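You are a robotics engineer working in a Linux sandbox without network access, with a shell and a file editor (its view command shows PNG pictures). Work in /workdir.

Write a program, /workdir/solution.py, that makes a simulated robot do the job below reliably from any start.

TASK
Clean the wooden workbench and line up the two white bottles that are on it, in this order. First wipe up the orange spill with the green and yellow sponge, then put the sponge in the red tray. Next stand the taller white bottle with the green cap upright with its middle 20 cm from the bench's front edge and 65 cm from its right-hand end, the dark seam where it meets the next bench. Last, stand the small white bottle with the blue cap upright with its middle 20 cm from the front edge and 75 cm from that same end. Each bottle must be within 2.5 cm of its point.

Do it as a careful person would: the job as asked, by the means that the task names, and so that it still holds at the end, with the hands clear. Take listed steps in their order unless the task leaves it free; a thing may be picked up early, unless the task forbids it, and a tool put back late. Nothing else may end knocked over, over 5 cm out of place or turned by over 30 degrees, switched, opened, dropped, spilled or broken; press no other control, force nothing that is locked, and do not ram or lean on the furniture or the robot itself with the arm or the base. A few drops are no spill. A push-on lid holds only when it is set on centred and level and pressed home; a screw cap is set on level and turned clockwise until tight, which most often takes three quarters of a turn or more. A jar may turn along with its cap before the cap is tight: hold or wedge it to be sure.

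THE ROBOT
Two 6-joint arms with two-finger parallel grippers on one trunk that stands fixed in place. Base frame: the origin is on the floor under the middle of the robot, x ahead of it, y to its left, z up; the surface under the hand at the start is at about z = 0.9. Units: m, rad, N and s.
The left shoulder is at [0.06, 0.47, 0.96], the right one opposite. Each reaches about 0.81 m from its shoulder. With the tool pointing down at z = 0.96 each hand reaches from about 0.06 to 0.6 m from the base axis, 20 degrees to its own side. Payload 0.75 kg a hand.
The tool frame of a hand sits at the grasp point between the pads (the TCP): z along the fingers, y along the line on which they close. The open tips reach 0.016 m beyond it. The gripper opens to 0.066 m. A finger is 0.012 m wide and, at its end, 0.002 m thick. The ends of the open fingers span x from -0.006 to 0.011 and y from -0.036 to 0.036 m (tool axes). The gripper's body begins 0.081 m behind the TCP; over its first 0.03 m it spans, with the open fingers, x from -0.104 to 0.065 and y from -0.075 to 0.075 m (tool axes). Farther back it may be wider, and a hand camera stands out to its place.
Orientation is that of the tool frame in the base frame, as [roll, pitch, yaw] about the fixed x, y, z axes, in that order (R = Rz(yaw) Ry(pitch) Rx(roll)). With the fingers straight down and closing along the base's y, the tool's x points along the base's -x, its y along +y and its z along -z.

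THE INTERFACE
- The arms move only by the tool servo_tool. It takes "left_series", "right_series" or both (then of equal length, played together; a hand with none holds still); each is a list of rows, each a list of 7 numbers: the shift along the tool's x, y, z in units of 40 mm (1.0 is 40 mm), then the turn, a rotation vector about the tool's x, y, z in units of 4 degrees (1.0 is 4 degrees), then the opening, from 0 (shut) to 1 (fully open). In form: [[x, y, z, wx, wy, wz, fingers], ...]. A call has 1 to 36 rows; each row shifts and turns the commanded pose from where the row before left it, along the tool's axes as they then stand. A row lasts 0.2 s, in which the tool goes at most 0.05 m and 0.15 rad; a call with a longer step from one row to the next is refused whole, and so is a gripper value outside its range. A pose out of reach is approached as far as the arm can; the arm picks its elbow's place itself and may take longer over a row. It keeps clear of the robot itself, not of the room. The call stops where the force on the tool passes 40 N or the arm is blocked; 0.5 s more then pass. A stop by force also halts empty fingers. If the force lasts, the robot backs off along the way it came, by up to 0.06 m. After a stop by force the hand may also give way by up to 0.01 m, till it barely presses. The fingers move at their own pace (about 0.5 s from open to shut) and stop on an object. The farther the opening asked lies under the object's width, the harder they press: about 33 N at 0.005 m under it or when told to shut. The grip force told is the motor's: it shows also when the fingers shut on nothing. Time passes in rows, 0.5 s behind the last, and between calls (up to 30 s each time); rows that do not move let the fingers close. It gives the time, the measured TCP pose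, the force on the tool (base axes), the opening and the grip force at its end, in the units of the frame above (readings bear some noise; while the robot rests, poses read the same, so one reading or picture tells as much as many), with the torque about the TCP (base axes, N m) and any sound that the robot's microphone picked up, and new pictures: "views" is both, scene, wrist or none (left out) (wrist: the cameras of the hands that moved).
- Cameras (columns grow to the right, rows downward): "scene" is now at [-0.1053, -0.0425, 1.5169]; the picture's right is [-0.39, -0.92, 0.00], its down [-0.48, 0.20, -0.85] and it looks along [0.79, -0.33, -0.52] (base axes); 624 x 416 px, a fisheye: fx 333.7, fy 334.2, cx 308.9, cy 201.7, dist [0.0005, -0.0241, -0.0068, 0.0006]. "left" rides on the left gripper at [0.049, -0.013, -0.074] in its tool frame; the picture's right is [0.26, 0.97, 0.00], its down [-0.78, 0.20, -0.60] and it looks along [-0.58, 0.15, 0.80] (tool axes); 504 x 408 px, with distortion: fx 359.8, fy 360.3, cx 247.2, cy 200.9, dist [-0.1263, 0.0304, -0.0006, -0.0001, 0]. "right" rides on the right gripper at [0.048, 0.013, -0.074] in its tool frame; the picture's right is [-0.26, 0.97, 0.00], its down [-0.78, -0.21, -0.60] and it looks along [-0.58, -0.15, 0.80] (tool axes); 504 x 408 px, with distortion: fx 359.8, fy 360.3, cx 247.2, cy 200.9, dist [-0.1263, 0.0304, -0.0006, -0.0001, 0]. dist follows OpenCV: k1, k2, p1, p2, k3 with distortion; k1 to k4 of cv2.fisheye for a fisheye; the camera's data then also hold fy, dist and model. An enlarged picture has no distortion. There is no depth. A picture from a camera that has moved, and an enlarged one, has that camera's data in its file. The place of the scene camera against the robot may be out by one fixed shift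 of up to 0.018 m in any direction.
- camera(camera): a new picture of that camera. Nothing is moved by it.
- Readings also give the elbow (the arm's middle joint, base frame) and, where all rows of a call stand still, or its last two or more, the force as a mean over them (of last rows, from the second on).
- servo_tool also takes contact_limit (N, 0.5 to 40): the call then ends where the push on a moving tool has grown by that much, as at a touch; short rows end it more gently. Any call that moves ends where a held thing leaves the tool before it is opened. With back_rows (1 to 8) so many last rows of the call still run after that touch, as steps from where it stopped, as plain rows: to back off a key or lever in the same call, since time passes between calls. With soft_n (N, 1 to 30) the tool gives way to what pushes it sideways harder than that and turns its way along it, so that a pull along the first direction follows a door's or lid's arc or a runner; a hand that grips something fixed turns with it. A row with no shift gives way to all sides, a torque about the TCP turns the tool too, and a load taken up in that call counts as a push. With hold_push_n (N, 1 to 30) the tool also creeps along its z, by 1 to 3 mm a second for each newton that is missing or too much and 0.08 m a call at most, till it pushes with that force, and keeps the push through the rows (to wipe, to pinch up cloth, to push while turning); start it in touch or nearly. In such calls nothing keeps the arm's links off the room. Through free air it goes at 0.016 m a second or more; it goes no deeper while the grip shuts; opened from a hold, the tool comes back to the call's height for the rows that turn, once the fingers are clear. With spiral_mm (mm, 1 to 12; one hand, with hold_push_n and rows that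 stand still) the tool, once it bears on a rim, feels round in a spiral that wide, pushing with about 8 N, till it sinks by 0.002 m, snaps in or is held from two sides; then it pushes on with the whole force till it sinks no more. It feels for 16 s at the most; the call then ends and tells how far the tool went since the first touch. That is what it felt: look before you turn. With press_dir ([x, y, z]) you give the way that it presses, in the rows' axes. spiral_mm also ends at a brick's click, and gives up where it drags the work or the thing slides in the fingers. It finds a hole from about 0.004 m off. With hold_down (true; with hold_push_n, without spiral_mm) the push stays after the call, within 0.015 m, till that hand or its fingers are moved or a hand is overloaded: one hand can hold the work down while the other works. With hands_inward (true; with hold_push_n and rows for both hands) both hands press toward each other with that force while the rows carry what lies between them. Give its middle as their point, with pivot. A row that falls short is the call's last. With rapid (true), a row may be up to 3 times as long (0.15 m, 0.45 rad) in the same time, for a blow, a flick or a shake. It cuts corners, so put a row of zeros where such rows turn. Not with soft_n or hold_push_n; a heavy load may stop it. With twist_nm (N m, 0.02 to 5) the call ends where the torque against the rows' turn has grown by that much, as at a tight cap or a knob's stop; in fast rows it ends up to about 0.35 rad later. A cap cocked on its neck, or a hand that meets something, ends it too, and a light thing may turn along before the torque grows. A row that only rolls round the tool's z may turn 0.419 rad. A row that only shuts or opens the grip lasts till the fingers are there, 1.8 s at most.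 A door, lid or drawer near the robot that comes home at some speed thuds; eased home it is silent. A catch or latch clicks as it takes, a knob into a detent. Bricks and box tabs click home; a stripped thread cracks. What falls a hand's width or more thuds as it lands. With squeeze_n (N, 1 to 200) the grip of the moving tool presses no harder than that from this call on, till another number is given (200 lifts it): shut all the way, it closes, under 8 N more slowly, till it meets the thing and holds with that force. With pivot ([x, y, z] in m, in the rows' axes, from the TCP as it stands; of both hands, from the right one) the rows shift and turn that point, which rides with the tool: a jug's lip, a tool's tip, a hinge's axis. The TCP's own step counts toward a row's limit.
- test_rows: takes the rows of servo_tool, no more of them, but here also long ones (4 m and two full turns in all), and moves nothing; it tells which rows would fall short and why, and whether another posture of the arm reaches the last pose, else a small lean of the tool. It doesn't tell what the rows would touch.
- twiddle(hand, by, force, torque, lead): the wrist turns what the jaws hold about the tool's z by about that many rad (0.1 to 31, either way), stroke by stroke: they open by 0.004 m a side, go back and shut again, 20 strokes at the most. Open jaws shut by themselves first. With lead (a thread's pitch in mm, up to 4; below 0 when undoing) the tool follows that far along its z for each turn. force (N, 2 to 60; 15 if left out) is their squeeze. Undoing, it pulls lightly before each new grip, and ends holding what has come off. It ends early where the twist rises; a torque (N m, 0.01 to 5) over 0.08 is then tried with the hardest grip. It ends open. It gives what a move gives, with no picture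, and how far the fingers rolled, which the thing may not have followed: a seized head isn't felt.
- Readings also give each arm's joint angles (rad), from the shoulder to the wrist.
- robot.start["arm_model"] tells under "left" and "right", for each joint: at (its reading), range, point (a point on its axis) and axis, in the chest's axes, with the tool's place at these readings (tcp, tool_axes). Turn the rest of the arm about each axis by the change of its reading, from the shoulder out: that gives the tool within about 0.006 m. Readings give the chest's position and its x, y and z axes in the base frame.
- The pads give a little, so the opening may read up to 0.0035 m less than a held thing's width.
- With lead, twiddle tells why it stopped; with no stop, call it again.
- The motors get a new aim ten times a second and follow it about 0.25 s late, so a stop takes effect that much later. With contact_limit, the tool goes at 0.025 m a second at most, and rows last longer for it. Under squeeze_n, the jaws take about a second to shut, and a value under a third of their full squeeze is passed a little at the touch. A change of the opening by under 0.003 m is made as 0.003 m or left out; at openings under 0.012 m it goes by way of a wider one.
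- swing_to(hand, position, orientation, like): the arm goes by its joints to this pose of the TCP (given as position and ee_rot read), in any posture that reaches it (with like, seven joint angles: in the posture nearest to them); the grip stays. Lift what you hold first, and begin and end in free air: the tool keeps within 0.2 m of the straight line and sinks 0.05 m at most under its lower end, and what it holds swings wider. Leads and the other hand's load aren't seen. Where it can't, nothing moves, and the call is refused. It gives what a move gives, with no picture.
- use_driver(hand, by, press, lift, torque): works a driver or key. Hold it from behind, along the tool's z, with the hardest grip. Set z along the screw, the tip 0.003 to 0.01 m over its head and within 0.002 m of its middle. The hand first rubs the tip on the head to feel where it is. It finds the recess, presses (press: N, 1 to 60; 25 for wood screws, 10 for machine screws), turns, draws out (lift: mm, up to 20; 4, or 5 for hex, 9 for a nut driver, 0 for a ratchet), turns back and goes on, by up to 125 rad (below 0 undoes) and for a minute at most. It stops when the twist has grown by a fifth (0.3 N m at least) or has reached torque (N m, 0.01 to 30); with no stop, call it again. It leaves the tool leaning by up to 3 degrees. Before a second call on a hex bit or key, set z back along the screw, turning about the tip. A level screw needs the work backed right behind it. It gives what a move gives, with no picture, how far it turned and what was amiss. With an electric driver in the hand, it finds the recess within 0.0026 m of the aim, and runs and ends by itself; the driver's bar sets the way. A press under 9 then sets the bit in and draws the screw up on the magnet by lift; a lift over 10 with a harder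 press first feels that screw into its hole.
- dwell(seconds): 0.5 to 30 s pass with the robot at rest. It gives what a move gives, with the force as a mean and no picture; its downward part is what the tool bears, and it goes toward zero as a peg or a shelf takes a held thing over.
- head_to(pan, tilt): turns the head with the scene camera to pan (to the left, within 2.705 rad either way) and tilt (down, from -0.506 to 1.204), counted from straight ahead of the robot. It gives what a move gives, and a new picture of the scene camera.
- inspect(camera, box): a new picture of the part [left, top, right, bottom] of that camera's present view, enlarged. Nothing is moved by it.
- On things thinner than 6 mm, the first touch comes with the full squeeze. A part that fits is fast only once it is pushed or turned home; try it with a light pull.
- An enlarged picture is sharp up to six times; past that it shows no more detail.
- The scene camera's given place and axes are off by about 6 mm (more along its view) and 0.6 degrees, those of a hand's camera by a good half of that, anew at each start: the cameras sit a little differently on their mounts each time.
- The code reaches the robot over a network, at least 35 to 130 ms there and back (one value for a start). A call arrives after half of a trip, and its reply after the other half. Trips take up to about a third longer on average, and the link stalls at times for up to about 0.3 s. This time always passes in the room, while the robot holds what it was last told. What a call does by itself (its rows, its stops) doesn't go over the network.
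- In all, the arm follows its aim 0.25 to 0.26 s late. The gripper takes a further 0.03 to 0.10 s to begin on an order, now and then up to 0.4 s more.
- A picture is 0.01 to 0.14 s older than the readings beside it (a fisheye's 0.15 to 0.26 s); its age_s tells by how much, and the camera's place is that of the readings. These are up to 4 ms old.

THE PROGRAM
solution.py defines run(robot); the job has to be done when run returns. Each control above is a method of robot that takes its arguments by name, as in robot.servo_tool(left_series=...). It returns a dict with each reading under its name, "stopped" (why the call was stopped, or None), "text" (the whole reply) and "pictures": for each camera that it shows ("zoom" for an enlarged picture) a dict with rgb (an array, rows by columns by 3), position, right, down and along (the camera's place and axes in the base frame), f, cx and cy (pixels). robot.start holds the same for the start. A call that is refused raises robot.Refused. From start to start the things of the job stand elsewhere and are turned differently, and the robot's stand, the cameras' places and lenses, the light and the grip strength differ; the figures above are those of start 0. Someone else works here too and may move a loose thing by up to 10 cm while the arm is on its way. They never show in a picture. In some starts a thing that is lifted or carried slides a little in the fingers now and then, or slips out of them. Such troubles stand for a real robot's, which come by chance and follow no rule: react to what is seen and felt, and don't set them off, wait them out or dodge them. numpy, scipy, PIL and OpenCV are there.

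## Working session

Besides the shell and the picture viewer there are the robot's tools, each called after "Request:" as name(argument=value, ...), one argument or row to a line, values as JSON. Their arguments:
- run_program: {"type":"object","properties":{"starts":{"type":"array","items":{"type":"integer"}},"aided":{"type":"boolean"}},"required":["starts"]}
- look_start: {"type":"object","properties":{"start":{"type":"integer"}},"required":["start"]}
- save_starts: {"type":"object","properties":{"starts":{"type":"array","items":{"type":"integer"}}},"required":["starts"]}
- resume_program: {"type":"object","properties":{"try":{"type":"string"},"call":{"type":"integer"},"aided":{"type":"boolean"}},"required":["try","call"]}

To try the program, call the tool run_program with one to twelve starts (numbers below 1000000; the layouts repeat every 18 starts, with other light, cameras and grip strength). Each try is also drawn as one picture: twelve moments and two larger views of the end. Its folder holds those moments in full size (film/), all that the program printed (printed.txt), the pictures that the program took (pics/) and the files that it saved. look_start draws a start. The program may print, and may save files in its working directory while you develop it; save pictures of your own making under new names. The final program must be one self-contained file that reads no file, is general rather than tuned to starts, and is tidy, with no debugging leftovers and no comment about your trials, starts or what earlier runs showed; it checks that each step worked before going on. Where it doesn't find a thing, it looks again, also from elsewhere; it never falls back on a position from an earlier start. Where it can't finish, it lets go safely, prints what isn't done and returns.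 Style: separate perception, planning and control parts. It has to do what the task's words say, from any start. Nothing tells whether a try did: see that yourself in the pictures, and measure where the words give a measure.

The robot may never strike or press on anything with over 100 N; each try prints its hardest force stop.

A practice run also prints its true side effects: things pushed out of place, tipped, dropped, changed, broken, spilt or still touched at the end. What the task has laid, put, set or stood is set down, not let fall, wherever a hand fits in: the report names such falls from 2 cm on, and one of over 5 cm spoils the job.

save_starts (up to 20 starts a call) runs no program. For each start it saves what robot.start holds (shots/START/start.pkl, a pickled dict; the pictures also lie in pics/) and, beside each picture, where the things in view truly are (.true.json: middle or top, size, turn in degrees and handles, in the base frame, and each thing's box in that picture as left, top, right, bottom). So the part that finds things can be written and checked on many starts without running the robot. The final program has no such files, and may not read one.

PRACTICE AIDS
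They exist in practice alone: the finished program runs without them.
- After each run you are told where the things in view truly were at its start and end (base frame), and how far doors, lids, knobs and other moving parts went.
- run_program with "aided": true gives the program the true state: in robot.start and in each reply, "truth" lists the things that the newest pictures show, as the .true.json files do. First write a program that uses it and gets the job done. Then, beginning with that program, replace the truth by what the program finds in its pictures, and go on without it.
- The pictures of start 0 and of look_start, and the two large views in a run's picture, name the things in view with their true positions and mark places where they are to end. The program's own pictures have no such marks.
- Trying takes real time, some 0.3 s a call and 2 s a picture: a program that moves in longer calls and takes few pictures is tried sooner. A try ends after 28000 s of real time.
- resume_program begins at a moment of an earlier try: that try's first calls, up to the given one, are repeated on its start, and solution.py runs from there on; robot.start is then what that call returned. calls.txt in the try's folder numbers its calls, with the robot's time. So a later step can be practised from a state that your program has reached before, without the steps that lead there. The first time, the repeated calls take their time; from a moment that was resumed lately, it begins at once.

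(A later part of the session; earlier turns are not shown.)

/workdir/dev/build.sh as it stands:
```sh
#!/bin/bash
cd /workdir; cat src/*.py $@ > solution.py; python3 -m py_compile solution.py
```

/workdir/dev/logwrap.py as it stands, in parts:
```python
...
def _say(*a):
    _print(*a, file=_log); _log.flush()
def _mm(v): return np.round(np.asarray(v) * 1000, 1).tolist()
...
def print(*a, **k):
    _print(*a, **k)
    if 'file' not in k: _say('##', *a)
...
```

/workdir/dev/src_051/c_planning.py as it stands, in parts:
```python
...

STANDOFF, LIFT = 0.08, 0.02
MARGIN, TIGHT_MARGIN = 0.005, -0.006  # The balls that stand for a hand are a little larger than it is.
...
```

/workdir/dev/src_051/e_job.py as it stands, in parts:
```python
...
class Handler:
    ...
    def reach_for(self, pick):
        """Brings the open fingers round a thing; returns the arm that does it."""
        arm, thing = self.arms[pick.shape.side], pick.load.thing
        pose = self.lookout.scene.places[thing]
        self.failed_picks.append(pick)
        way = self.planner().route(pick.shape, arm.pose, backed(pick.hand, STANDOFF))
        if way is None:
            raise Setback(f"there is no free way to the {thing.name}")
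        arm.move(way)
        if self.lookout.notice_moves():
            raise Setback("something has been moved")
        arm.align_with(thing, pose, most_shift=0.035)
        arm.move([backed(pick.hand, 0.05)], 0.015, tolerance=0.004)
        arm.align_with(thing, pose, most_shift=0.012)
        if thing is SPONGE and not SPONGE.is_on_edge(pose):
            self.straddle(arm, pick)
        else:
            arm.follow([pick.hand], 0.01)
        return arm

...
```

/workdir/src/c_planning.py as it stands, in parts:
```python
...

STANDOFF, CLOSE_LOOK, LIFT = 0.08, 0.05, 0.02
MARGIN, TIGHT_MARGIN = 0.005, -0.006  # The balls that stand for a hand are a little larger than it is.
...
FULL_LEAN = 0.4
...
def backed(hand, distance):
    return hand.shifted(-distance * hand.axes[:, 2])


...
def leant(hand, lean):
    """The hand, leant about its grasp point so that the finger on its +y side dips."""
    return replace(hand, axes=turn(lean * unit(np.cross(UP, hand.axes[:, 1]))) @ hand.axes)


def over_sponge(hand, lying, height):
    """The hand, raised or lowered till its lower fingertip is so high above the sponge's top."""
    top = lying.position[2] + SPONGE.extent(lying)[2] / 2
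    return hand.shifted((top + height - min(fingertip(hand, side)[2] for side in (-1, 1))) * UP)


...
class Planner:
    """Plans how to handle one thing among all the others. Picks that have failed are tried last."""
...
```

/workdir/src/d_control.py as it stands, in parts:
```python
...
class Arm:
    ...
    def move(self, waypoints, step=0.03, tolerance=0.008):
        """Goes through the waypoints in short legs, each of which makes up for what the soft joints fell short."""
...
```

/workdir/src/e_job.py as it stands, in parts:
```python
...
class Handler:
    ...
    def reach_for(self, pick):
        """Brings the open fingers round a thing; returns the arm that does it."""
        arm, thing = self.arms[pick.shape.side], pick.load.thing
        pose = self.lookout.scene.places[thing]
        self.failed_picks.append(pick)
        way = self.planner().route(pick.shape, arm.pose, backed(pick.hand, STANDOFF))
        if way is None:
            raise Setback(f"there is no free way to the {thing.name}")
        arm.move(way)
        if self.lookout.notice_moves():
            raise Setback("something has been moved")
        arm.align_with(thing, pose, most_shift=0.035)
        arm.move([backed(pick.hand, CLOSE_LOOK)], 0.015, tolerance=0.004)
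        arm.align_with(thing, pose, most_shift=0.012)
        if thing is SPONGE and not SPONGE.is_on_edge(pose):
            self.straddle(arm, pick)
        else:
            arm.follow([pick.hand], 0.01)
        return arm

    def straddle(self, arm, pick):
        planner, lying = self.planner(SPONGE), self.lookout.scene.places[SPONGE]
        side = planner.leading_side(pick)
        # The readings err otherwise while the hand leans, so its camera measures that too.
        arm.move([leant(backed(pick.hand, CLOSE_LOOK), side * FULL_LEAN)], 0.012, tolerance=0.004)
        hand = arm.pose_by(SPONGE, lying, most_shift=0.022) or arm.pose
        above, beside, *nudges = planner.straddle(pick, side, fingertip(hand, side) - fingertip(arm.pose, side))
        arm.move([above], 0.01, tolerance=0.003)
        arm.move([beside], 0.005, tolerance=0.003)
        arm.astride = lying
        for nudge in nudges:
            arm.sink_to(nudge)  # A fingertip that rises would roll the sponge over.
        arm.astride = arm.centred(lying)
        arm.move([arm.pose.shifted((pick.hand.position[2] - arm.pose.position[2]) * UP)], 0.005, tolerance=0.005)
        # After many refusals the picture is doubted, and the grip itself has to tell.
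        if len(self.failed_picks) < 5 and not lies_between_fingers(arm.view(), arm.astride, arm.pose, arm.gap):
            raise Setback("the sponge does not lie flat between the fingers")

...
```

```bash
cd /workdir/dev; cat > t37.py <<'EOF'
import sys,re,glob
for d in sorted(sum((glob.glob(f'/workdir/runs/{a}_*') for a in sys.argv[1:]),[])):
    L=open(d+'/log.txt').read().split('\n'); top=0.932; seq=[]
    for line in L:
        m=re.search(r'spong (\[.*?\]) ([\d.]+)',line)
        if m: top=float(m.group(2))
        if 'lean error' in line: seq.append(line.strip()[11:])
        if 'sink_to<straddle' in line: seq.append(str(round((top-0.932)*1000)))
        elif 'move<straddle' in line and len(seq)>2: seq.append('v'+str(round((top-0.932)*1000)))
        elif line.startswith('##'): seq.append(line)
        elif '<grip' in line: seq.append('GRIP')
    print(d.split('/')[-1],' '.join(seq))
EOF
python3 t37.py 052; cat ../runs/052_start1027/log.txt | cut -c1-190
```

```text
052_start1009 1 [0.6, -1.3, -8.5] 0 0 0 0 0 0 v0 GRIP
052_start1013 1 [0.3, -4.1, -5.6] 0 0 3 3 1 0 v0 GRIP GRIP
052_start1027 1 [4.1, -5.8, -7.0] 0 0 0 0 0 0 v0 GRIP
052_start1031 1 [0.5, -4.4, -6.3] 0 0 0 0 0 0 v0 GRIP GRIP
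052_start55 1 [3.8, -4.8, -7.7] 0 0 0 0 0 0 0 v0 GRIP
052_start59 1 [-0.2, -4.4, -5.3] 0 0 0 0 0 0 v0 GRIP GRIP
052_start73 1 [2.0, -6.0, -8.6] 0 0 0 0 0 0 v0 GRIP
052_start77 1 [0.3, -4.0, -5.6] 0 0 0 0 0 0 0 v0 GRIP
1 ser park<clear_hands l10 t3 p[0.271, 0.449, 1.15] F[1.6, -0.9, -7.6] g0.066/0.1
2 ser park<clear_hands r16 t6 p[0.271, -0.522, 1.147] F[-9.5, 3.4, -13.0] g0.066/0.1
3 hea aim<survey
4 ins zoom<survey
5 ins zoom<survey
6 ins zoom<survey
7 ins zoom<survey
8 ins zoom<survey
9 ins zoom<survey
    survey {'small': ([0.325, 0.282], 0), 'tall ': ([0.43, 0.266], 0), 'red t': ([0.453, -0.182], 0), 'spong': ([0.262, 0.02], 0)} corner [0.2195, -0.6314]
10 ins zoom<find_spill
11 ser move<reach_for r4 t16 p[0.266, -0.413, 1.112] F[10.0, 0.3, 10.1] g0.066/0.0
12 ser move<reach_for r5 t18 p[0.265, -0.3, 1.078] F[2.4, 0.3, 7.5] g0.066/0.0
13 ser move<reach_for r5 t19 p[0.26, -0.188, 1.044] F[-6.4, -9.9, -6.7] g0.066/0.1
14 ser move<reach_for r4 t21 p[0.257, -0.072, 1.01] F[-6.6, -12.6, -4.3] g0.066/0.1
15 ser move<reach_for r3 t22 p[0.254, -0.016, 0.993] F[-5.9, -15.3, -1.7] g0.066/0.0
16 ins zoom<notice_moves
17 cam view<sight
    sight sponge tool-axes shift [-7.5, 0.2, 9.1] turn [2.3, 0.1, -6.4] in-tool [-1.6, -1.9, 94.6] corr [0.0, 0.0, 0.0] [0.0, 0.0, 0.0]
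18 ser move<reach_for r3 t24 p[0.253, 0.011, 0.962] F[-5.7, -16.4, -1.3] g0.066/0.0
19 ser move<reach_for r1 t24 p[0.254, 0.012, 0.963] F[4.7, 13.2, 0.9] g0.066/0.0
20 ser move<reach_for r1 t25 p[0.256, 0.009, 0.964] F[8.3, 18.1, -0.7] g0.066/0.1
21 cam view<sight
    sight sponge tool-axes shift [-1.7, 2.1, -1.6] turn [-0.0, -0.2, -0.5] in-tool [4.2, 1.9, 55.2] corr [7.5, -3.7, -9.1] [-2.3, -0.1, 6.4]
22 ser move<straddle r4 t27 p[0.256, 0.006, 0.963] F[5.9, 17.8, 0.3] g0.066/0.1
23 ser move<straddle r3 t28 p[0.254, 0.008, 0.965] F[5.1, 17.1, 1.5] g0.066/0.2 | spong [0.263, 0.021, 0.916] 0.932
24 cam view<sight
    sight sponge tool-axes shift [-11.4, 3.9, -5.4] turn [-2.6, -4.1, -1.6] in-tool [-8.1, 23.7, 50.3] corr [9.3, -5.7, -7.4] [-2.3, 0.1, 6.9]
    lean error 1 [4.1, -5.8, -7.0]
25 ser move<straddle r4 t30 p[0.234, 0.034, 0.973] F[-2.2, -18.1, -4.1] g0.066/0.1 | spong [0.263, 0.022, 0.916] 0.932
26 ser move<straddle r2 t31 p[0.23, 0.043, 0.977] F[-2.9, -18.3, -3.1] g0.066/0.1
27 ser move<straddle r4 t32 p[0.229, 0.045, 0.961] F[-0.4, 4.7, 7.0] g0.066/0.2
28 ser move<straddle r1 t33 p[0.231, 0.043, 0.957] F[3.5, 14.9, 0.8] g0.066/0.1
29 ser sink_to<straddle r2 t34 p[0.238, 0.041, 0.956] F[1.8, 15.8, 2.3] g0.066/0.2
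30 ser sink_to<straddle r2 t35 p[0.243, 0.04, 0.953] F[-4.1, -15.1, 0.5] g0.066/0.0 | spong [0.263, 0.021, 0.916] 0.932
31 ser sink_to<straddle r3 t36 p[0.251, 0.037, 0.951] F[-4.4, -13.1, -2.7] g0.066/0.1 | spong [0.268, 0.021, 0.916] 0.932
32 ser sink_to<straddle r3 t37 p[0.256, 0.039, 0.951] F[-6.7, -17.3, -2.0] g0.066/0.0
33 ser sink_to<straddle r4 t39 p[0.264, 0.035, 0.945] F[-8.0, -16.6, -2.6] g0.066/0.0 | spong [0.271, 0.02, 0.916] 0.932
34 ser sink_to<straddle r3 t40 p[0.271, 0.033, 0.939] F[-9.9, -17.4, -2.3] g0.066/0.1 | spong [0.274, 0.019, 0.916] 0.932
35 ser move<straddle r4 t41 p[0.272, 0.036, 0.926] F[1.3, 4.5, 6.3] g0.066/0.0 | spong [0.276, 0.019, 0.916] 0.932
36 cam view<straddle
37 ser set_fingers<grip r2 t43 p[0.272, 0.036, 0.926] F[0.9, 5.4, 8.4] g0.030/11.4 | spong [0.277, 0.019, 0.917] 0.933
38 ser rise<take r2 t44 p[0.274, 0.036, 0.942] F[-0.6, -2.2, -9.6] g0.030/10.7 | spong [0.278, 0.019, 0.929] 0.947
```

```bash
cd /workdir; python3 - <<'EOF'
def sub(path, old, new):
    s=open(path).read(); assert s.count(old)==1,(path,old,s.count(old)); open(path,'w').write(s.replace(old,new))
sub('src/e_job.py','''        # The readings err otherwise while the hand leans, so its camera measures that too.
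        arm.move([leant(backed(pick.hand, CLOSE_LOOK), side * FULL_LEAN)], 0.012, tolerance=0.004)
''','''        # The error of the readings changes as the hand leans, so its camera measures it again.
        arm.move([over_sponge(leant(arm.pose, side * FULL_LEAN), lying, 0.022)], 0.012, tolerance=0.005)
''')
sub('src/e_job.py','arm.move([backed(pick.hand, CLOSE_LOOK)], 0.015, tolerance=0.004)','arm.move([backed(pick.hand, 0.05)], 0.015, tolerance=0.004)')
sub('src/c_planning.py','STANDOFF, CLOSE_LOOK, LIFT = 0.08, 0.05, 0.02','STANDOFF, LIFT = 0.08, 0.02')
EOF
cat src/b_perception.py
```

```text
# ======================================================================================
# Perception: pictures, colours and fitting shapes to them
# ======================================================================================

WOOD_RGB = np.array([0.70, 0.565, 0.36])
WOOD_HUE = 36.2


class Colours:
    """The colour classes of a picture, white-balanced on the bench's wood."""

    def __init__(self, rgb):
        image = cv2.GaussianBlur(rgb.astype(np.float32) / 255, (0, 0), 0.8)
        hue, saturation, value = cv2.split(cv2.cvtColor(image, cv2.COLOR_RGB2HSV))
        wood = (abs(hue - WOOD_HUE) < 9) & (abs(saturation - 0.48) < 0.17) & (value > 0.35)
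        if wood.mean() > 0.02:
            image *= (WOOD_RGB / np.median(image[wood], axis=0)).astype(np.float32)
        self.hue, self.saturation, self.value = cv2.split(cv2.cvtColor(image, cv2.COLOR_RGB2HSV))

    def mask(self, name):
        hue, saturation, value = self.hue, self.saturation, self.value
        if name == "dark":
            return value < 0.25
        if name == "arm":
            return (value < 0.25) | (value < 0.38) & (saturation < 0.25)
        if name == "white":
            return (saturation < 0.33) & (value > 0.36)
        middle, spread, least_saturation, least_value = {
            "green": (128, 50, 0.25, 0.10), "blue": (220, 28, 0.35, 0.15), "red": (0, 20, 0.55, 0.12),
            "yellow": (57, 14.5, 0.45, 0.3), "wood": (35, 7.5, 0.3, 0.28)}[name]
        return ((abs((hue - middle + 180) % 360 - 180) < spread)
                & (saturation > least_saturation) & (value > least_value))


class View:
    """A picture with its lens and the pose of its camera (x right, y down, z along)."""

    def __init__(self, picture, camera=None):
        self.rgb = np.ascontiguousarray(picture["rgb"])
        axes = np.transpose([picture["right"], picture["down"], picture["along"]])
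        self.camera = camera or Pose(np.array(picture["position"], float),
                                     Rotation.from_matrix(axes).as_matrix())
        self.focal = np.array([picture["f"], picture.get("fy", picture["f"])], float)
        self.centre = np.array([picture["cx"], picture["cy"]], float)
        self.size = np.array(self.rgb.shape[1::-1])
        self.lens, self.distortion = picture.get("model"), picture.get("dist")

    @cached_property
    def colours(self):
        return Colours(self.rgb)

    def _distorted(self, r):
        k = self.distortion
        if self.lens == "fisheye":
            a = np.arctan(r)
            return a * (1 + k[0] * a**2 + k[1] * a**4 + k[2] * a**6 + k[3] * a**8)
        if self.lens == "radial":
            return r * (1 + k[0] * r**2 + k[1] * r**4 + k[4] * r**6)
        return r

    def _flat(self, points):
        local = (np.asarray(points, float) - self.camera.position) @ self.camera.axes
        return local[..., :2] / np.maximum(local[..., 2:], 0.005)

    def project(self, points):
        flat = self._flat(points)
        radius = np.linalg.norm(flat, axis=-1, keepdims=True)
        return unit(flat) * self._distorted(radius) * self.focal + self.centre

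    def rays(self, pixels):
        bent = (np.asarray(pixels, float) - self.centre) / self.focal
        radius = np.linalg.norm(bent, axis=-1, keepdims=True)
        table = np.tan(np.linspace(0, 1.25, 2000))
        flat = unit(bent) * np.interp(radius, self._distorted(table), table)
        return unit(np.concatenate([flat, np.ones_like(radius)], -1) @ self.camera.axes.T)

    def on_level(self, pixels, z):
        return meet_level(self.camera.position, self.rays(pixels), z)

    def sample(self, image, points):
        """The image's values where the points show; NaN outside the picture."""
        return sample_pixels(image, self.project(points))

    def outline(self, solid, spacing=0.0015):
        """Points along the outline of a convex solid, and their outward normals in the picture."""
        corners = solid[cv2.convexHull(self._flat(solid).astype(np.float32), returnPoints=False)[:, 0]]
        edges = np.roll(corners, -1, axis=0) - corners
        lengths = np.maximum(np.linalg.norm(edges, axis=1), 1e-9)
        ends = np.cumsum(lengths)
        along = np.arange(spacing / 2, ends[-1], spacing)
        index = np.searchsorted(ends, along)
        points = corners[index] + edges[index] * (1 - (ends[index] - along) / lengths[index])[:, None]
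        tangents = unit(self.project(points + 1e-4 * unit(edges[index])) - self.project(points))
        return points, np.stack([tangents[:, 1], -tangents[:, 0]], axis=1)

    def silhouette(self, solid):
        mask = np.zeros(self.rgb.shape[:2], np.uint8)
        pixels = np.clip(self.project(self.outline(solid, 0.003)[0]), -2000, 3000)
        cv2.fillPoly(mask, [np.round(pixels * 8).astype(np.int32)], 1, shift=3)
        return mask > 0


def meet_level(origin, rays, z):
    return origin + rays * (z - origin[2]) / rays[..., 2:]


def sample_pixels(image, pixels):
    if image.ndim == 3:
        return np.stack([sample_pixels(image[..., c], pixels) for c in range(image.shape[2])], -1)
    return ndimage.map_coordinates(image.astype(np.float32), [pixels[..., 1], pixels[..., 0]],
                                   order=1, cval=np.nan)


def morph(mask, operation, size):
    kernel = cv2.getStructuringElement(cv2.MORPH_ELLIPSE, (size, size))
    return cv2.morphologyEx(mask.astype(np.uint8), operation, kernel) > 0


def blobs(mask, least_area):
    count, labels, stats, _ = cv2.connectedComponentsWithStats(mask.astype(np.uint8))
    return [labels == i for i in range(1, count) if stats[i, cv2.CC_STAT_AREA] >= least_area]


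def pixels_of(mask):
    return np.argwhere(mask)[:, ::-1].astype(float)


def match_edges(view, solid, image, reach):
    """Pairs points of a solid's outline with the nearest places where a mask ends or colours change.

    Returns the points, their normals, the matched pixels, and how many points were in sight.
    """
    points, normals = view.outline(solid)
    pixels = view.project(points)
    offsets = np.arange(-reach - 6, reach + 7)
    profiles = sample_pixels(image, pixels[:, None] + offsets[:, None] * normals[:, None])
    edge = ndimage.correlate1d(profiles, np.array([1, 1, 1, 0, -1, -1, -1]) / 3, axis=1)
    if image.ndim == 3:
        edge = np.sqrt(np.linalg.norm(edge, axis=2) / 60)
    in_sight = np.isfinite(edge[:, reach + 6])
    edge = np.nan_to_num(edge).clip(0)
    peak = (edge * (1 - 0.4 * abs(offsets) / reach) * (abs(offsets) <= reach)).argmax(axis=1)
    rows = np.flatnonzero(in_sight & (edge[np.arange(len(peak)), peak] > 0.6))
    window = peak[rows, None] + np.arange(-3, 4)
    weights = edge[rows[:, None], window] ** 2
    offset = (weights * offsets[window]).sum(axis=1) / weights.sum(axis=1)
    return points[rows], normals[rows], pixels[rows] + offset[:, None] * normals[rows], in_sight.sum()


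def fit_pose(view, parts, pose, pivot, turn_spread, shift_spread, reaches=(12, 6, 3, 3), hidden=None):
    """Moves a thing till the outline of each part lies on the edges of that part's image.

    The spreads say how far it may be expected to turn about the pivot and to shift, by axis.
    Returns the pose and the share of the visible outline that has an edge under it.
    """
    spread = np.concatenate([np.broadcast_to(turn_spread, 3), np.broadcast_to(shift_spread, 3)])
    images = [cv2.GaussianBlur(image.astype(np.float32), (0, 0), 0.6) for _, image in parts]
    for image in images if hidden is not None else ():
        image[hidden] = np.nan
    state, support = np.zeros(6), 0.0

    def moved(x):
        return Pose.motion(x[:3] * spread[:3], x[3:] * spread[3:], pivot) @ pose

    for reach in reaches:
        now = moved(state)
        found = [match_edges(view, now.apply(solid), image, reach) for (solid, _), image in zip(parts, images)]
        points, normals, targets = (np.vstack([f[i] for f in found]) for i in range(3))
        if len(points) < 15:
            return now, 0.0
        points = now.inverse().apply(points)
        softness, weight = max(1.0, reach / 3), np.sqrt(min(1.0, 40 / len(points)))

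        def misfit(x):
            return ((view.project(moved(x).apply(points)) - targets) * normals).sum(axis=1)

        def residuals(x):
            error = misfit(x) / softness
            return np.concatenate([weight * softness * np.sign(error) * np.sqrt(np.log1p(error**2)), x])

        state = least_squares(residuals, state, method="lm", max_nfev=150).x
        support = (abs(misfit(state)) < 2.5).sum() / sum(f[3] for f in found)
    return moved(state), support


# ---- Straight edges: the robot's deck and the bench -------------------------------------

DECK_Z, DECK_BACK, DECK_FRONT, DECK_SIDE = 0.8828, -0.2325, 0.1549, 0.5583


def colour_step(strip):
    return np.linalg.norm(ndimage.gaussian_filter1d(strip, 1.5, axis=1, order=1), axis=2)


def rising_step(strip):
    return ndimage.gaussian_filter1d(strip, 3, axis=1, order=1).clip(0)


def dark_line(strip):
    smooth = ndimage.gaussian_filter1d(strip, 1.5, axis=1)
    return (np.minimum(np.roll(smooth, 9, axis=1), np.roll(smooth, -9, axis=1)) - smooth).clip(0)


def trace_line(view, image, start, end, across, reach, respond, most_slant=0.05):
    """Points on the strongest straight feature within reach of a level line, a millimetre at a time.

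    Returns None if no feature runs along a good part of the line.
    """
    start, end, across = np.array([start, end, across], float)
    length, step, slack = np.linalg.norm(end - start), 0.001, 4
    along, offsets = np.linspace(0, 1, int(length / 0.004)), np.arange(-reach, reach, step)
    points = start + along[:, None, None] * (end - start) + offsets[:, None] * across
    response = np.nan_to_num(respond(view.sample(image, points)))
    capped = np.minimum(response, np.percentile(response.max(axis=1), 50))

    def sheared(slant):
        return np.round(slant * length * (along - 0.5) / step).astype(int)

    def sums(slant):
        columns = np.arange(len(offsets)) + sheared(slant)[:, None]
        return np.take_along_axis(capped, columns.clip(0, len(offsets) - 1), axis=1).sum(axis=0)

    slant = max(np.arange(-most_slant, most_slant, 0.002), key=lambda s: sums(s).max())
    found, strengths = [], []
    for row, column in enumerate(sums(slant).argmax() + sheared(slant)):
        if slack <= column < len(offsets) - slack:
            peak = column - slack + response[row, column - slack:column + slack + 1].argmax()
            if abs(peak - column) < slack:
                before, top, after = response[row, peak - 1:peak + 2]
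                fraction = 0.5 * (before - after) / min(before - 2 * top + after, -1e-9)
                found.append(points[row, peak] + fraction * step * across)
                strengths.append(top)
    if len(found) < 0.25 * len(along):
        return None
    return np.array(found)[np.array(strengths) > 0.3 * np.percentile(strengths, 80)]


def calibrate_on_deck(view):
    """The head camera's true pose, from the outline of the robot's own deck; None if that fails."""
    given, spread = view.camera, np.array([0.012] * 3 + [0.014] * 3)
    back, front, side = DECK_BACK + 0.02, DECK_FRONT - 0.01, DECK_SIDE - 0.02
    edges = [((back, DECK_SIDE), (front, DECK_SIDE), 1), ((back, -DECK_SIDE), (front, -DECK_SIDE), 1),
             ((DECK_BACK, -side), (DECK_BACK, side), 0), ((DECK_FRONT, -side), (DECK_FRONT, side), 0)]
    state = np.zeros(6)

    def camera(x):
        return Pose.motion(x[:3] * spread[:3], x[3:] * spread[3:], given.position) @ given

    def misfits(x, sightings):
        pose = camera(x)
        return [meet_level(pose.position, rays @ pose.axes.T, DECK_Z)[:, axis] - value
                for rays, axis, value in sightings]

    for count, reach in ((3, 0.06), (4, 0.012)):
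        sightings = []
        for start, end, axis in edges[:count]:
            points = trace_line(view, view.rgb, (*start, DECK_Z), (*end, DECK_Z), np.eye(3)[axis],
                                reach, colour_step)
            if points is None:
                return None
            sightings.append((unit(points - view.camera.position) @ view.camera.axes, axis, start[axis]))
        state = least_squares(
            lambda x: np.concatenate([m * 1000 * np.sqrt(20 / len(m)) for m in misfits(x, sightings)] + [0.5 * x]),
            state, loss="soft_l1", f_scale=0.4).x
        view.camera = camera(state)
    worst = max(np.median(abs(m)) for m in misfits(state, sightings))
    return view.camera if worst < 0.0015 and abs(state).max() < 4 else None


def line_through(points):
    """The middle and the direction of a level line through points, ignoring strays."""
    dx, dy, x, y = cv2.fitLine(points[:, :2].astype(np.float32) * 1000, cv2.DIST_HUBER, 1.0, 0.01, 1e-4).ravel()
    return np.array([x / 1000, y / 1000, BENCH_Z]), np.array([dx, dy, 0.0])


def find_bench_front(view):
    """A pose on the line where the bench's wood ends toward the robot: x inward, y to the left."""
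    points = trace_line(view, view.colours.mask("wood"), (0.28, -0.5, BENCH_Z), (0.28, 0.4, BENCH_Z),
                        (1, 0, 0), 0.14, rising_step, most_slant=0.15)
    if points is None or len(points) < 100:
        return None
    middle, direction = line_through(points)
    return Pose.level(middle, heading_of(direction * np.sign(direction[1])) - np.pi / 2)


def find_bench_corner(view, front):
    """The top's front right corner (x inward, y to the left), where the seam bends down the front face."""
    inward, left = front.axes[:, 0], front.axes[:, 1]
    start = front.position + (-0.72 - front.position[1]) * left + 0.04 * inward
    value = view.colours.value
    points = trace_line(view, value, start, start + 0.25 * inward, left, 0.27, dark_line, most_slant=0.03)
    if points is None or len(points) < 40:
        return None
    seam = front.inverse().apply(points)[:, 1]
    seam = np.polyval(np.polyfit(front.inverse().apply(points)[:, 0], seam, 1), 0.02)
    insets, depths = np.arange(-0.02, 0.07, 0.001), np.arange(0.003, 0.022, 0.002)
    face = front.apply([[(inset, seam, -depth) for inset in insets] for depth in depths])
    darkness = np.nan_to_num(dark_line(view.sample(value, face))).mean(axis=0)
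    if darkness.max() < 0.08:
        return None
    return front @ Pose.level((insets[darkness.argmax()], seam + 0.0035, 0))


# ---- The things on the bench ------------------------------------------------------------------

FLAT_TURNS, FLAT_SHIFTS = (1e-4, 1e-4, 0.3), (0.02, 0.02, 1e-5)


def within_work_area(points):
    return (points[..., 0] > 0.17) & (points[..., 0] < 0.65) & (abs(points[..., 1]) < 0.58)


def axes_along(direction):
    """Axes with z along the direction and y level."""
    if abs(direction[2]) > 0.999:
        return np.eye(3)
    sideways = unit(np.cross(UP, direction))
    return np.stack([np.cross(sideways, direction), sideways, direction], axis=1)


def silhouettes(view, places, margin):
    covered = np.zeros(view.rgb.shape[:2], bool)
    for thing, pose in places.items():
        covered |= view.silhouette(pose.apply(thing.skin))
    return morph(covered, cv2.MORPH_DILATE, 2 * margin + 1)


def cover_of(view, thing, places):
    """Where other things may cover the thing."""
    covered = silhouettes(view, {other: pose for other, pose in places.items() if other not in (thing, TRAY)}, 2)
    if thing is SPONGE and TRAY in places:
        for wall in TRAY.walls_facing(places[TRAY].inverse().apply(view.camera.position)):
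            covered |= view.silhouette(places[TRAY].apply(wall))
    return covered


def arm_mask(view, balls):
    """The black pixels near the balls (x, y, z, radius) that stand for the arms."""
    near = np.zeros(view.rgb.shape[:2], np.uint8)
    depths = (balls[:, :3] - view.camera.position) @ view.camera.axes[:, 2]
    for pixel, radius, depth in zip(view.project(balls[:, :3]), balls[:, 3], depths):
        if depth > 0.15:
            cv2.circle(near, (int(pixel[0]), int(pixel[1])), int((radius + 0.02) * view.focal[0] / depth), 1, -1)
    return morph(view.colours.mask("arm") & (near > 0), cv2.MORPH_DILATE, 7)


def refit(view, thing, pose, hidden, reaches=(12, 6, 3, 3)):
    """Slides and turns a thing on the bench till it matches the view."""
    return fit_pose(view, thing.parts(view.colours), pose, pose.position, FLAT_TURNS, FLAT_SHIFTS, reaches, hidden)


def bottle_likeness(view, bottle, feet, direction, own, white):
    """How well bottles with these feet and this axis would match the masks of their colours, from 0 to 1."""
    rays = unit(feet - view.camera.position)
    sideways, either = unit(np.cross(direction, rays)), np.maximum(own, white)

    def share(mask, heights, sides, margin=0.0):
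        marks = np.array([(h, s * (bottle.radius_at(h) + margin)) for h in heights for s in sides])
        seen = view.sample(mask, feet[:, None] + marks[:, :1] * direction + marks[:, 1:] * sideways[:, None])
        return (np.nansum(seen, axis=1) + 0.25) / (np.isfinite(seen).sum(axis=1) + 0.5)

    shoulder, tip = bottle.body[2][1], bottle.height - 0.004
    # The shoulder hides the lower part of a cap that points away from the camera.
    hidden_to = shoulder + 0.008 + bottle.radius / np.tan(np.arccos(np.mean(rays @ direction)))
    cap = np.linspace(np.clip(hidden_to, bottle.cap[0][1] + 0.002, tip - 0.003), tip, 3)
    trunk = np.linspace(0.004, shoulder, 6)
    return (share(own, cap, (-0.5, 0, 0.5)) * share(either, trunk, (-0.75, 0, 0.75))
            * share(white, (shoulder - 0.004, shoulder), (-0.75, 0.75))
            * (1 - 0.7 * share(own, cap, (-1, 1), 0.005)) * (1 - 0.7 * share(either, trunk, (-1, 1), 0.005)))


def match_bottle(view, bottle, directions, hidden):
    """The best pose of a bottle on the bench whose axis has one of the directions, and its outline's support."""
    own, white = (np.where(hidden, np.nan, view.colours.mask(name)) for name in (bottle.colour, "white"))
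    pixels, either = pixels_of(own > 0), np.maximum(own, white)
    pixels, mark = pixels[::len(pixels) // 3000 + 1], bottle.height - 0.007
    best_likeness, best = 0.25, None
    for direction in directions:
        feet = view.on_level(pixels, BENCH_Z + (mark if direction[2] else bottle.radius)) - mark * direction
        feet = feet[within_work_area(feet)]
        feet = feet if direction[2] else feet[view.sample(either, feet + 0.01 * direction) > 0.5]
        likeness = bottle_likeness(view, bottle, feet, direction, own, white) if len(feet) else np.zeros(1)
        if likeness.max() > best_likeness:
            best_likeness, best = likeness.max(), Pose(feet[likeness.argmax()], axes_along(direction))
    return refit(view, bottle, best, hidden, (5, 3, 3)) if best else (None, 0.0)


def find_bottle(view, bottle, hidden):
    """The pose of a bottle, or None. A standing one can pass for a lying one, so standing is preferred."""
    standing, support = match_bottle(view, bottle, [UP], hidden)
    if support < 0.7:
        directions = [level_direction(heading) for heading in np.radians(np.arange(0, 360, 10))]
        lying, lying_support = match_bottle(view, bottle, directions, hidden)
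        if lying_support > max(support + 0.2, 0.55):
            return lying
    return standing if support > 0.5 else None


def find_box(view, thing, rests, hidden):
    """The pose of the tray or the sponge, which lies on the bench in one of the given ways; or None."""
    parts = thing.parts(view.colours)
    marked, whole = (morph(parts[index][1] & ~hidden, cv2.MORPH_OPEN, 3) for index in (0, -1))

    def match(pose, blob):
        """The share of the blob and the silhouette together in which the right colour shows."""
        mark, silhouette = (view.silhouette(pose.apply(parts[index][0])) & ~hidden for index in (0, -1))
        if thing is SPONGE and pose.inverse().apply(view.camera.position)[2] < 0:
            mark &= ~view.silhouette(pose.apply(SPONGE.foam))
        return (silhouette & whole & (mark == marked)).sum() / (silhouette | blob).sum()

    least_area = (0.03 * view.focal[0] / np.linalg.norm(view.camera.position - (0.4, 0, BENCH_Z))) ** 2
    best = (0.55, None)
    for blob, rest in product(blobs(morph(whole, cv2.MORPH_CLOSE, 7), least_area), rests):
        middle = view.on_level(pixels_of(blob).mean(axis=0), BENCH_Z + max(rest.position[2], 0.02))
        if within_work_area(middle):
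            guesses = [Pose.level((*middle[:2], BENCH_Z), a) @ rest for a in np.radians(np.arange(0, 180, 15))]
            guesses.sort(key=lambda guess: -match(guess, blob))
            for guess in guesses[:3] if match(guesses[0], blob) > 0.25 else []:
                pose = refit(view, thing, guess, hidden)[0]
                best = max(best, (match(pose, blob), pose), key=lambda scored: scored[0])
    return best[1]


def find_thing(view, thing, hidden):
    if thing is TRAY:
        return find_box(view, TRAY, [IDENTITY], hidden)
    if thing is SPONGE:
        rolled = [Pose(np.zeros(3), turn((quarter * np.pi / 2, 0, 0))) for quarter in range(4)]
        return find_box(view, SPONGE, [SPONGE.laid(pose, np.zeros(3), 0) for pose in rolled], hidden)
    return find_bottle(view, thing, hidden)


def sight_held_bottle(view, bottle, expected, hidden):
    """The pose of a held bottle that may lean or have slid down, or None.

    One view gives no depth: a bottle that shows low is taken to have slid, one that shows high to be further off.
    """
    parts, grip, eye = bottle.parts(view.colours), expected.apply(bottle.grip_height * UP), view.camera.position
    ray = search_near(view, parts, expected, hidden).apply(bottle.grip_height * UP) - eye
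    point = eye + ray * max(np.linalg.norm((grip - eye)[:2]) / np.linalg.norm(ray[:2]), (grip - eye)[2] / ray[2])
    seen, support = fit_pose(view, parts, expected.shifted(point - grip), point, (0.04, 0.02, 1e-4),
                             (1e-4, 0.008, 0.008), (24, 16, 8, 4, 3), hidden)
    return seen if support > 0.5 else None


def bare_share(view, thing, pose):
    """The share of the thing's silhouette in which bare bench shows."""
    margin = 0.005 * view.focal[0] / np.linalg.norm(pose.position - view.camera.position)
    inside = morph(view.silhouette(pose.apply(thing.skin)), cv2.MORPH_ERODE, 2 * int(margin) + 1)
    return (view.colours.mask("wood") & inside).sum() / max(inside.sum(), 1)


def displacement(thing, before, after):
    """How far a thing's surface has moved between two poses, its symmetries aside."""
    return cKDTree(after.apply(thing.skin)).query(before.apply(thing.skin))[0].max()


def bench_grid(low, high, spacing):
    ticks = [np.arange(a, b, spacing) for a, b in zip(low, high)]
    return np.stack(np.meshgrid(*ticks, [BENCH_Z], indexing="ij"), -1)[:, :, 0]


def find_orange(view, corner, least_area):
    """Points all over the patches that are both redder and more saturated than the wood."""
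    colours, spacing = view.colours, 0.002
    bare = morph(colours.mask("wood"), cv2.MORPH_ERODE, 7)
    orange = (cv2.medianBlur(colours.hue, 5) < WOOD_HUE - 1.8) & (cv2.medianBlur(colours.saturation, 5) > 0.55)
    grid = bench_grid((corner.position[0] + 0.01, -0.58), (0.72, 0.58), spacing)
    patches = blobs(view.sample(orange & bare, grid) > 0.5, least_area / spacing**2)
    return [grid[patch] for patch in sorted(patches, key=np.sum, reverse=True)]


def find_drops(view, spill):
    """Points all over the wet marks on and round a spill's place.

    They are too thin to look orange, but darker than the wood both along and across its grain.
    """
    spacing = 0.001
    grid = bench_grid(spill.min(axis=0)[:2] - 0.065, spill.max(axis=0)[:2] + 0.065, spacing)
    shade = np.nan_to_num(view.sample(cv2.GaussianBlur(view.rgb[..., 1], (0, 0), 1.5), grid))
    usual = np.minimum(ndimage.median_filter(shade, (51, 1)), ndimage.median_filter(shade, (1, 51)))
    bare = morph(morph(view.colours.mask("wood"), cv2.MORPH_CLOSE, 9), cv2.MORPH_ERODE, 15)
    wet = (shade < 0.95 * usual) & (view.sample(bare, grid) > 0.5) & (cKDTree(spill).query(grid)[0] < 0.035)
    return [grid[patch] for patch in blobs(morph(wet, cv2.MORPH_OPEN, 3), 2.5e-5 / spacing**2)]


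def find_clutter(view, corner, places):
    """Points over the places where other things cover the wood: the large ones, and all of them."""
    grid = bench_grid((corner.position[0] + 0.02, -0.58), (0.72, 0.58), 0.005)
    other = view.sample(~view.colours.mask("wood") & ~silhouettes(view, places, 6), grid) > 0.5
    return grid[morph(other, cv2.MORPH_OPEN, 8)] + 0.03 * UP, grid[morph(other, cv2.MORPH_OPEN, 3)]


# ---- The things, seen from a hand ------------------------------------------------------------

FULL_GAP = 0.066


def finger_solid(side, gap, base=-0.02):
    """A finger from its tip back to z = base, in the tool frame."""
    share = (0.016 - base) / 0.036
    ends = [(0.016, -0.0012, 0.0085, 0.001),
            (base, -0.0012 - 0.0066 * share, 0.0085 + 0.0083 * share, 0.001 + 0.0125 * share)]
    return np.array([(x, side * (gap / 2 + y), z) for z, x0, x1, thickness in ends
                     for x in (x0, x1) for y in (0, thickness)])


def calibrate_on_fingers(view, gap):
    """The hand camera's true pose in the tool frame, from a view given in that frame; or None."""
    parts = [(finger_solid(side, gap), view.colours.mask("dark")) for side in (-1, 1)]
    seen, support = fit_pose(view, parts, IDENTITY, view.camera.position, 0.005, 0.004, (30, 15, 6, 3, 3))
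    return seen.inverse() @ view.camera if support > 0.45 else None


def finger_mask(view, hand, gap):
    fingers = [view.silhouette(hand.apply(finger_solid(side, gap, base=-0.04))) for side in (-1, 1)]
    return morph(fingers[0] | fingers[1], cv2.MORPH_DILATE, 7)


def search_near(view, parts, pose, hidden, reach=0.03):
    """Shifts a thing by up to reach to where it best covers its colours."""
    marks = []
    for solid, mask in parts:
        points, _ = view.outline(pose.apply(solid), 0.004)
        outward = unit(points - points.mean(axis=0))
        image = np.where(hidden, np.nan, mask)
        marks += [(image, points - 0.003 * outward, 1), (image, points + 0.004 * outward, -1)]
    ticks = np.arange(-reach, reach + 0.001, 0.003)
    shifts = np.array(list(product(ticks, ticks, (-0.012, 0, 0.012)))) @ view.camera.axes.T
    scores = -0.1 * np.linalg.norm(shifts, axis=1) / reach
    for image, points, sign in marks:
        seen = view.sample(image, points + shifts[:, None])
        scores += sign * (np.nansum(seen, axis=1) + 2) / (np.isfinite(seen).sum(axis=1) + 4) / len(parts)
    return pose.shifted(shifts[scores.argmax()])


def sight_from_hand(view, thing, expected, hand, gap, search=True):
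    """Where a hand's camera sees a thing that should be near the expected pose, or None."""
    parts, hidden = thing.parts(view.colours), finger_mask(view, hand, gap)
    if expected.lean > 1:
        parts = parts[1:]  # The coloured part may be out of sight where it is not on top.
    guess = search_near(view, parts, expected, hidden) if search else expected
    seen, support = fit_pose(view, parts[:1], guess, guess.position, 0.04, 0.008, (24, 16, 8, 4, 3), hidden)
    if support > 0.3 and thing in BOTTLES:
        # Shaded white is hard to tell from wood by its colour, so the body is matched by contrast.
        parts = [*parts[:-1], (parts[-1][0], view.rgb)]
        seen, support = fit_pose(view, parts, seen, seen.position, 0.04, 0.004, (14, 8, 4, 3), hidden)
    return seen if support > 0.45 else None


def lies_between_fingers(view, expected, hand, gap):
    """Whether the sponge lies flat between the open fingers, with no dent from a tip that has landed on it."""
    seen = sight_from_hand(view, SPONGE, expected, hand, gap, search=False)
    if not seen or abs(hand.inverse().apply(seen.position)[1]) > 0.007 or abs(seen.axes[2, 1]) > 0.17:
        return False
    top = view.silhouette(seen.apply(slab(0.05, 0.061, 0.001, (np.copysign(0.016, seen.axes[2, 2]),))))
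    return (top & (view.colours.mask("wood") | view.colours.mask("red"))).sum() < 0.006 * top.sum()
```

```bash
cd /workdir; cat > dev/lean_log.py <<'EOF'

# ---- development: the lean's error ----
_straddle_plan = Planner.straddle
def _straddle_logged(self, pick, side, error=0):
    if np.ndim(error): _say('    lean error', side, _mm(error))
    return _straddle_plan(self, pick, side, error)
Planner.straddle = _straddle_logged
EOF
dev/build.sh dev/logwrap.py dev/lean_log.py && echo ok
```

```text
ok
```

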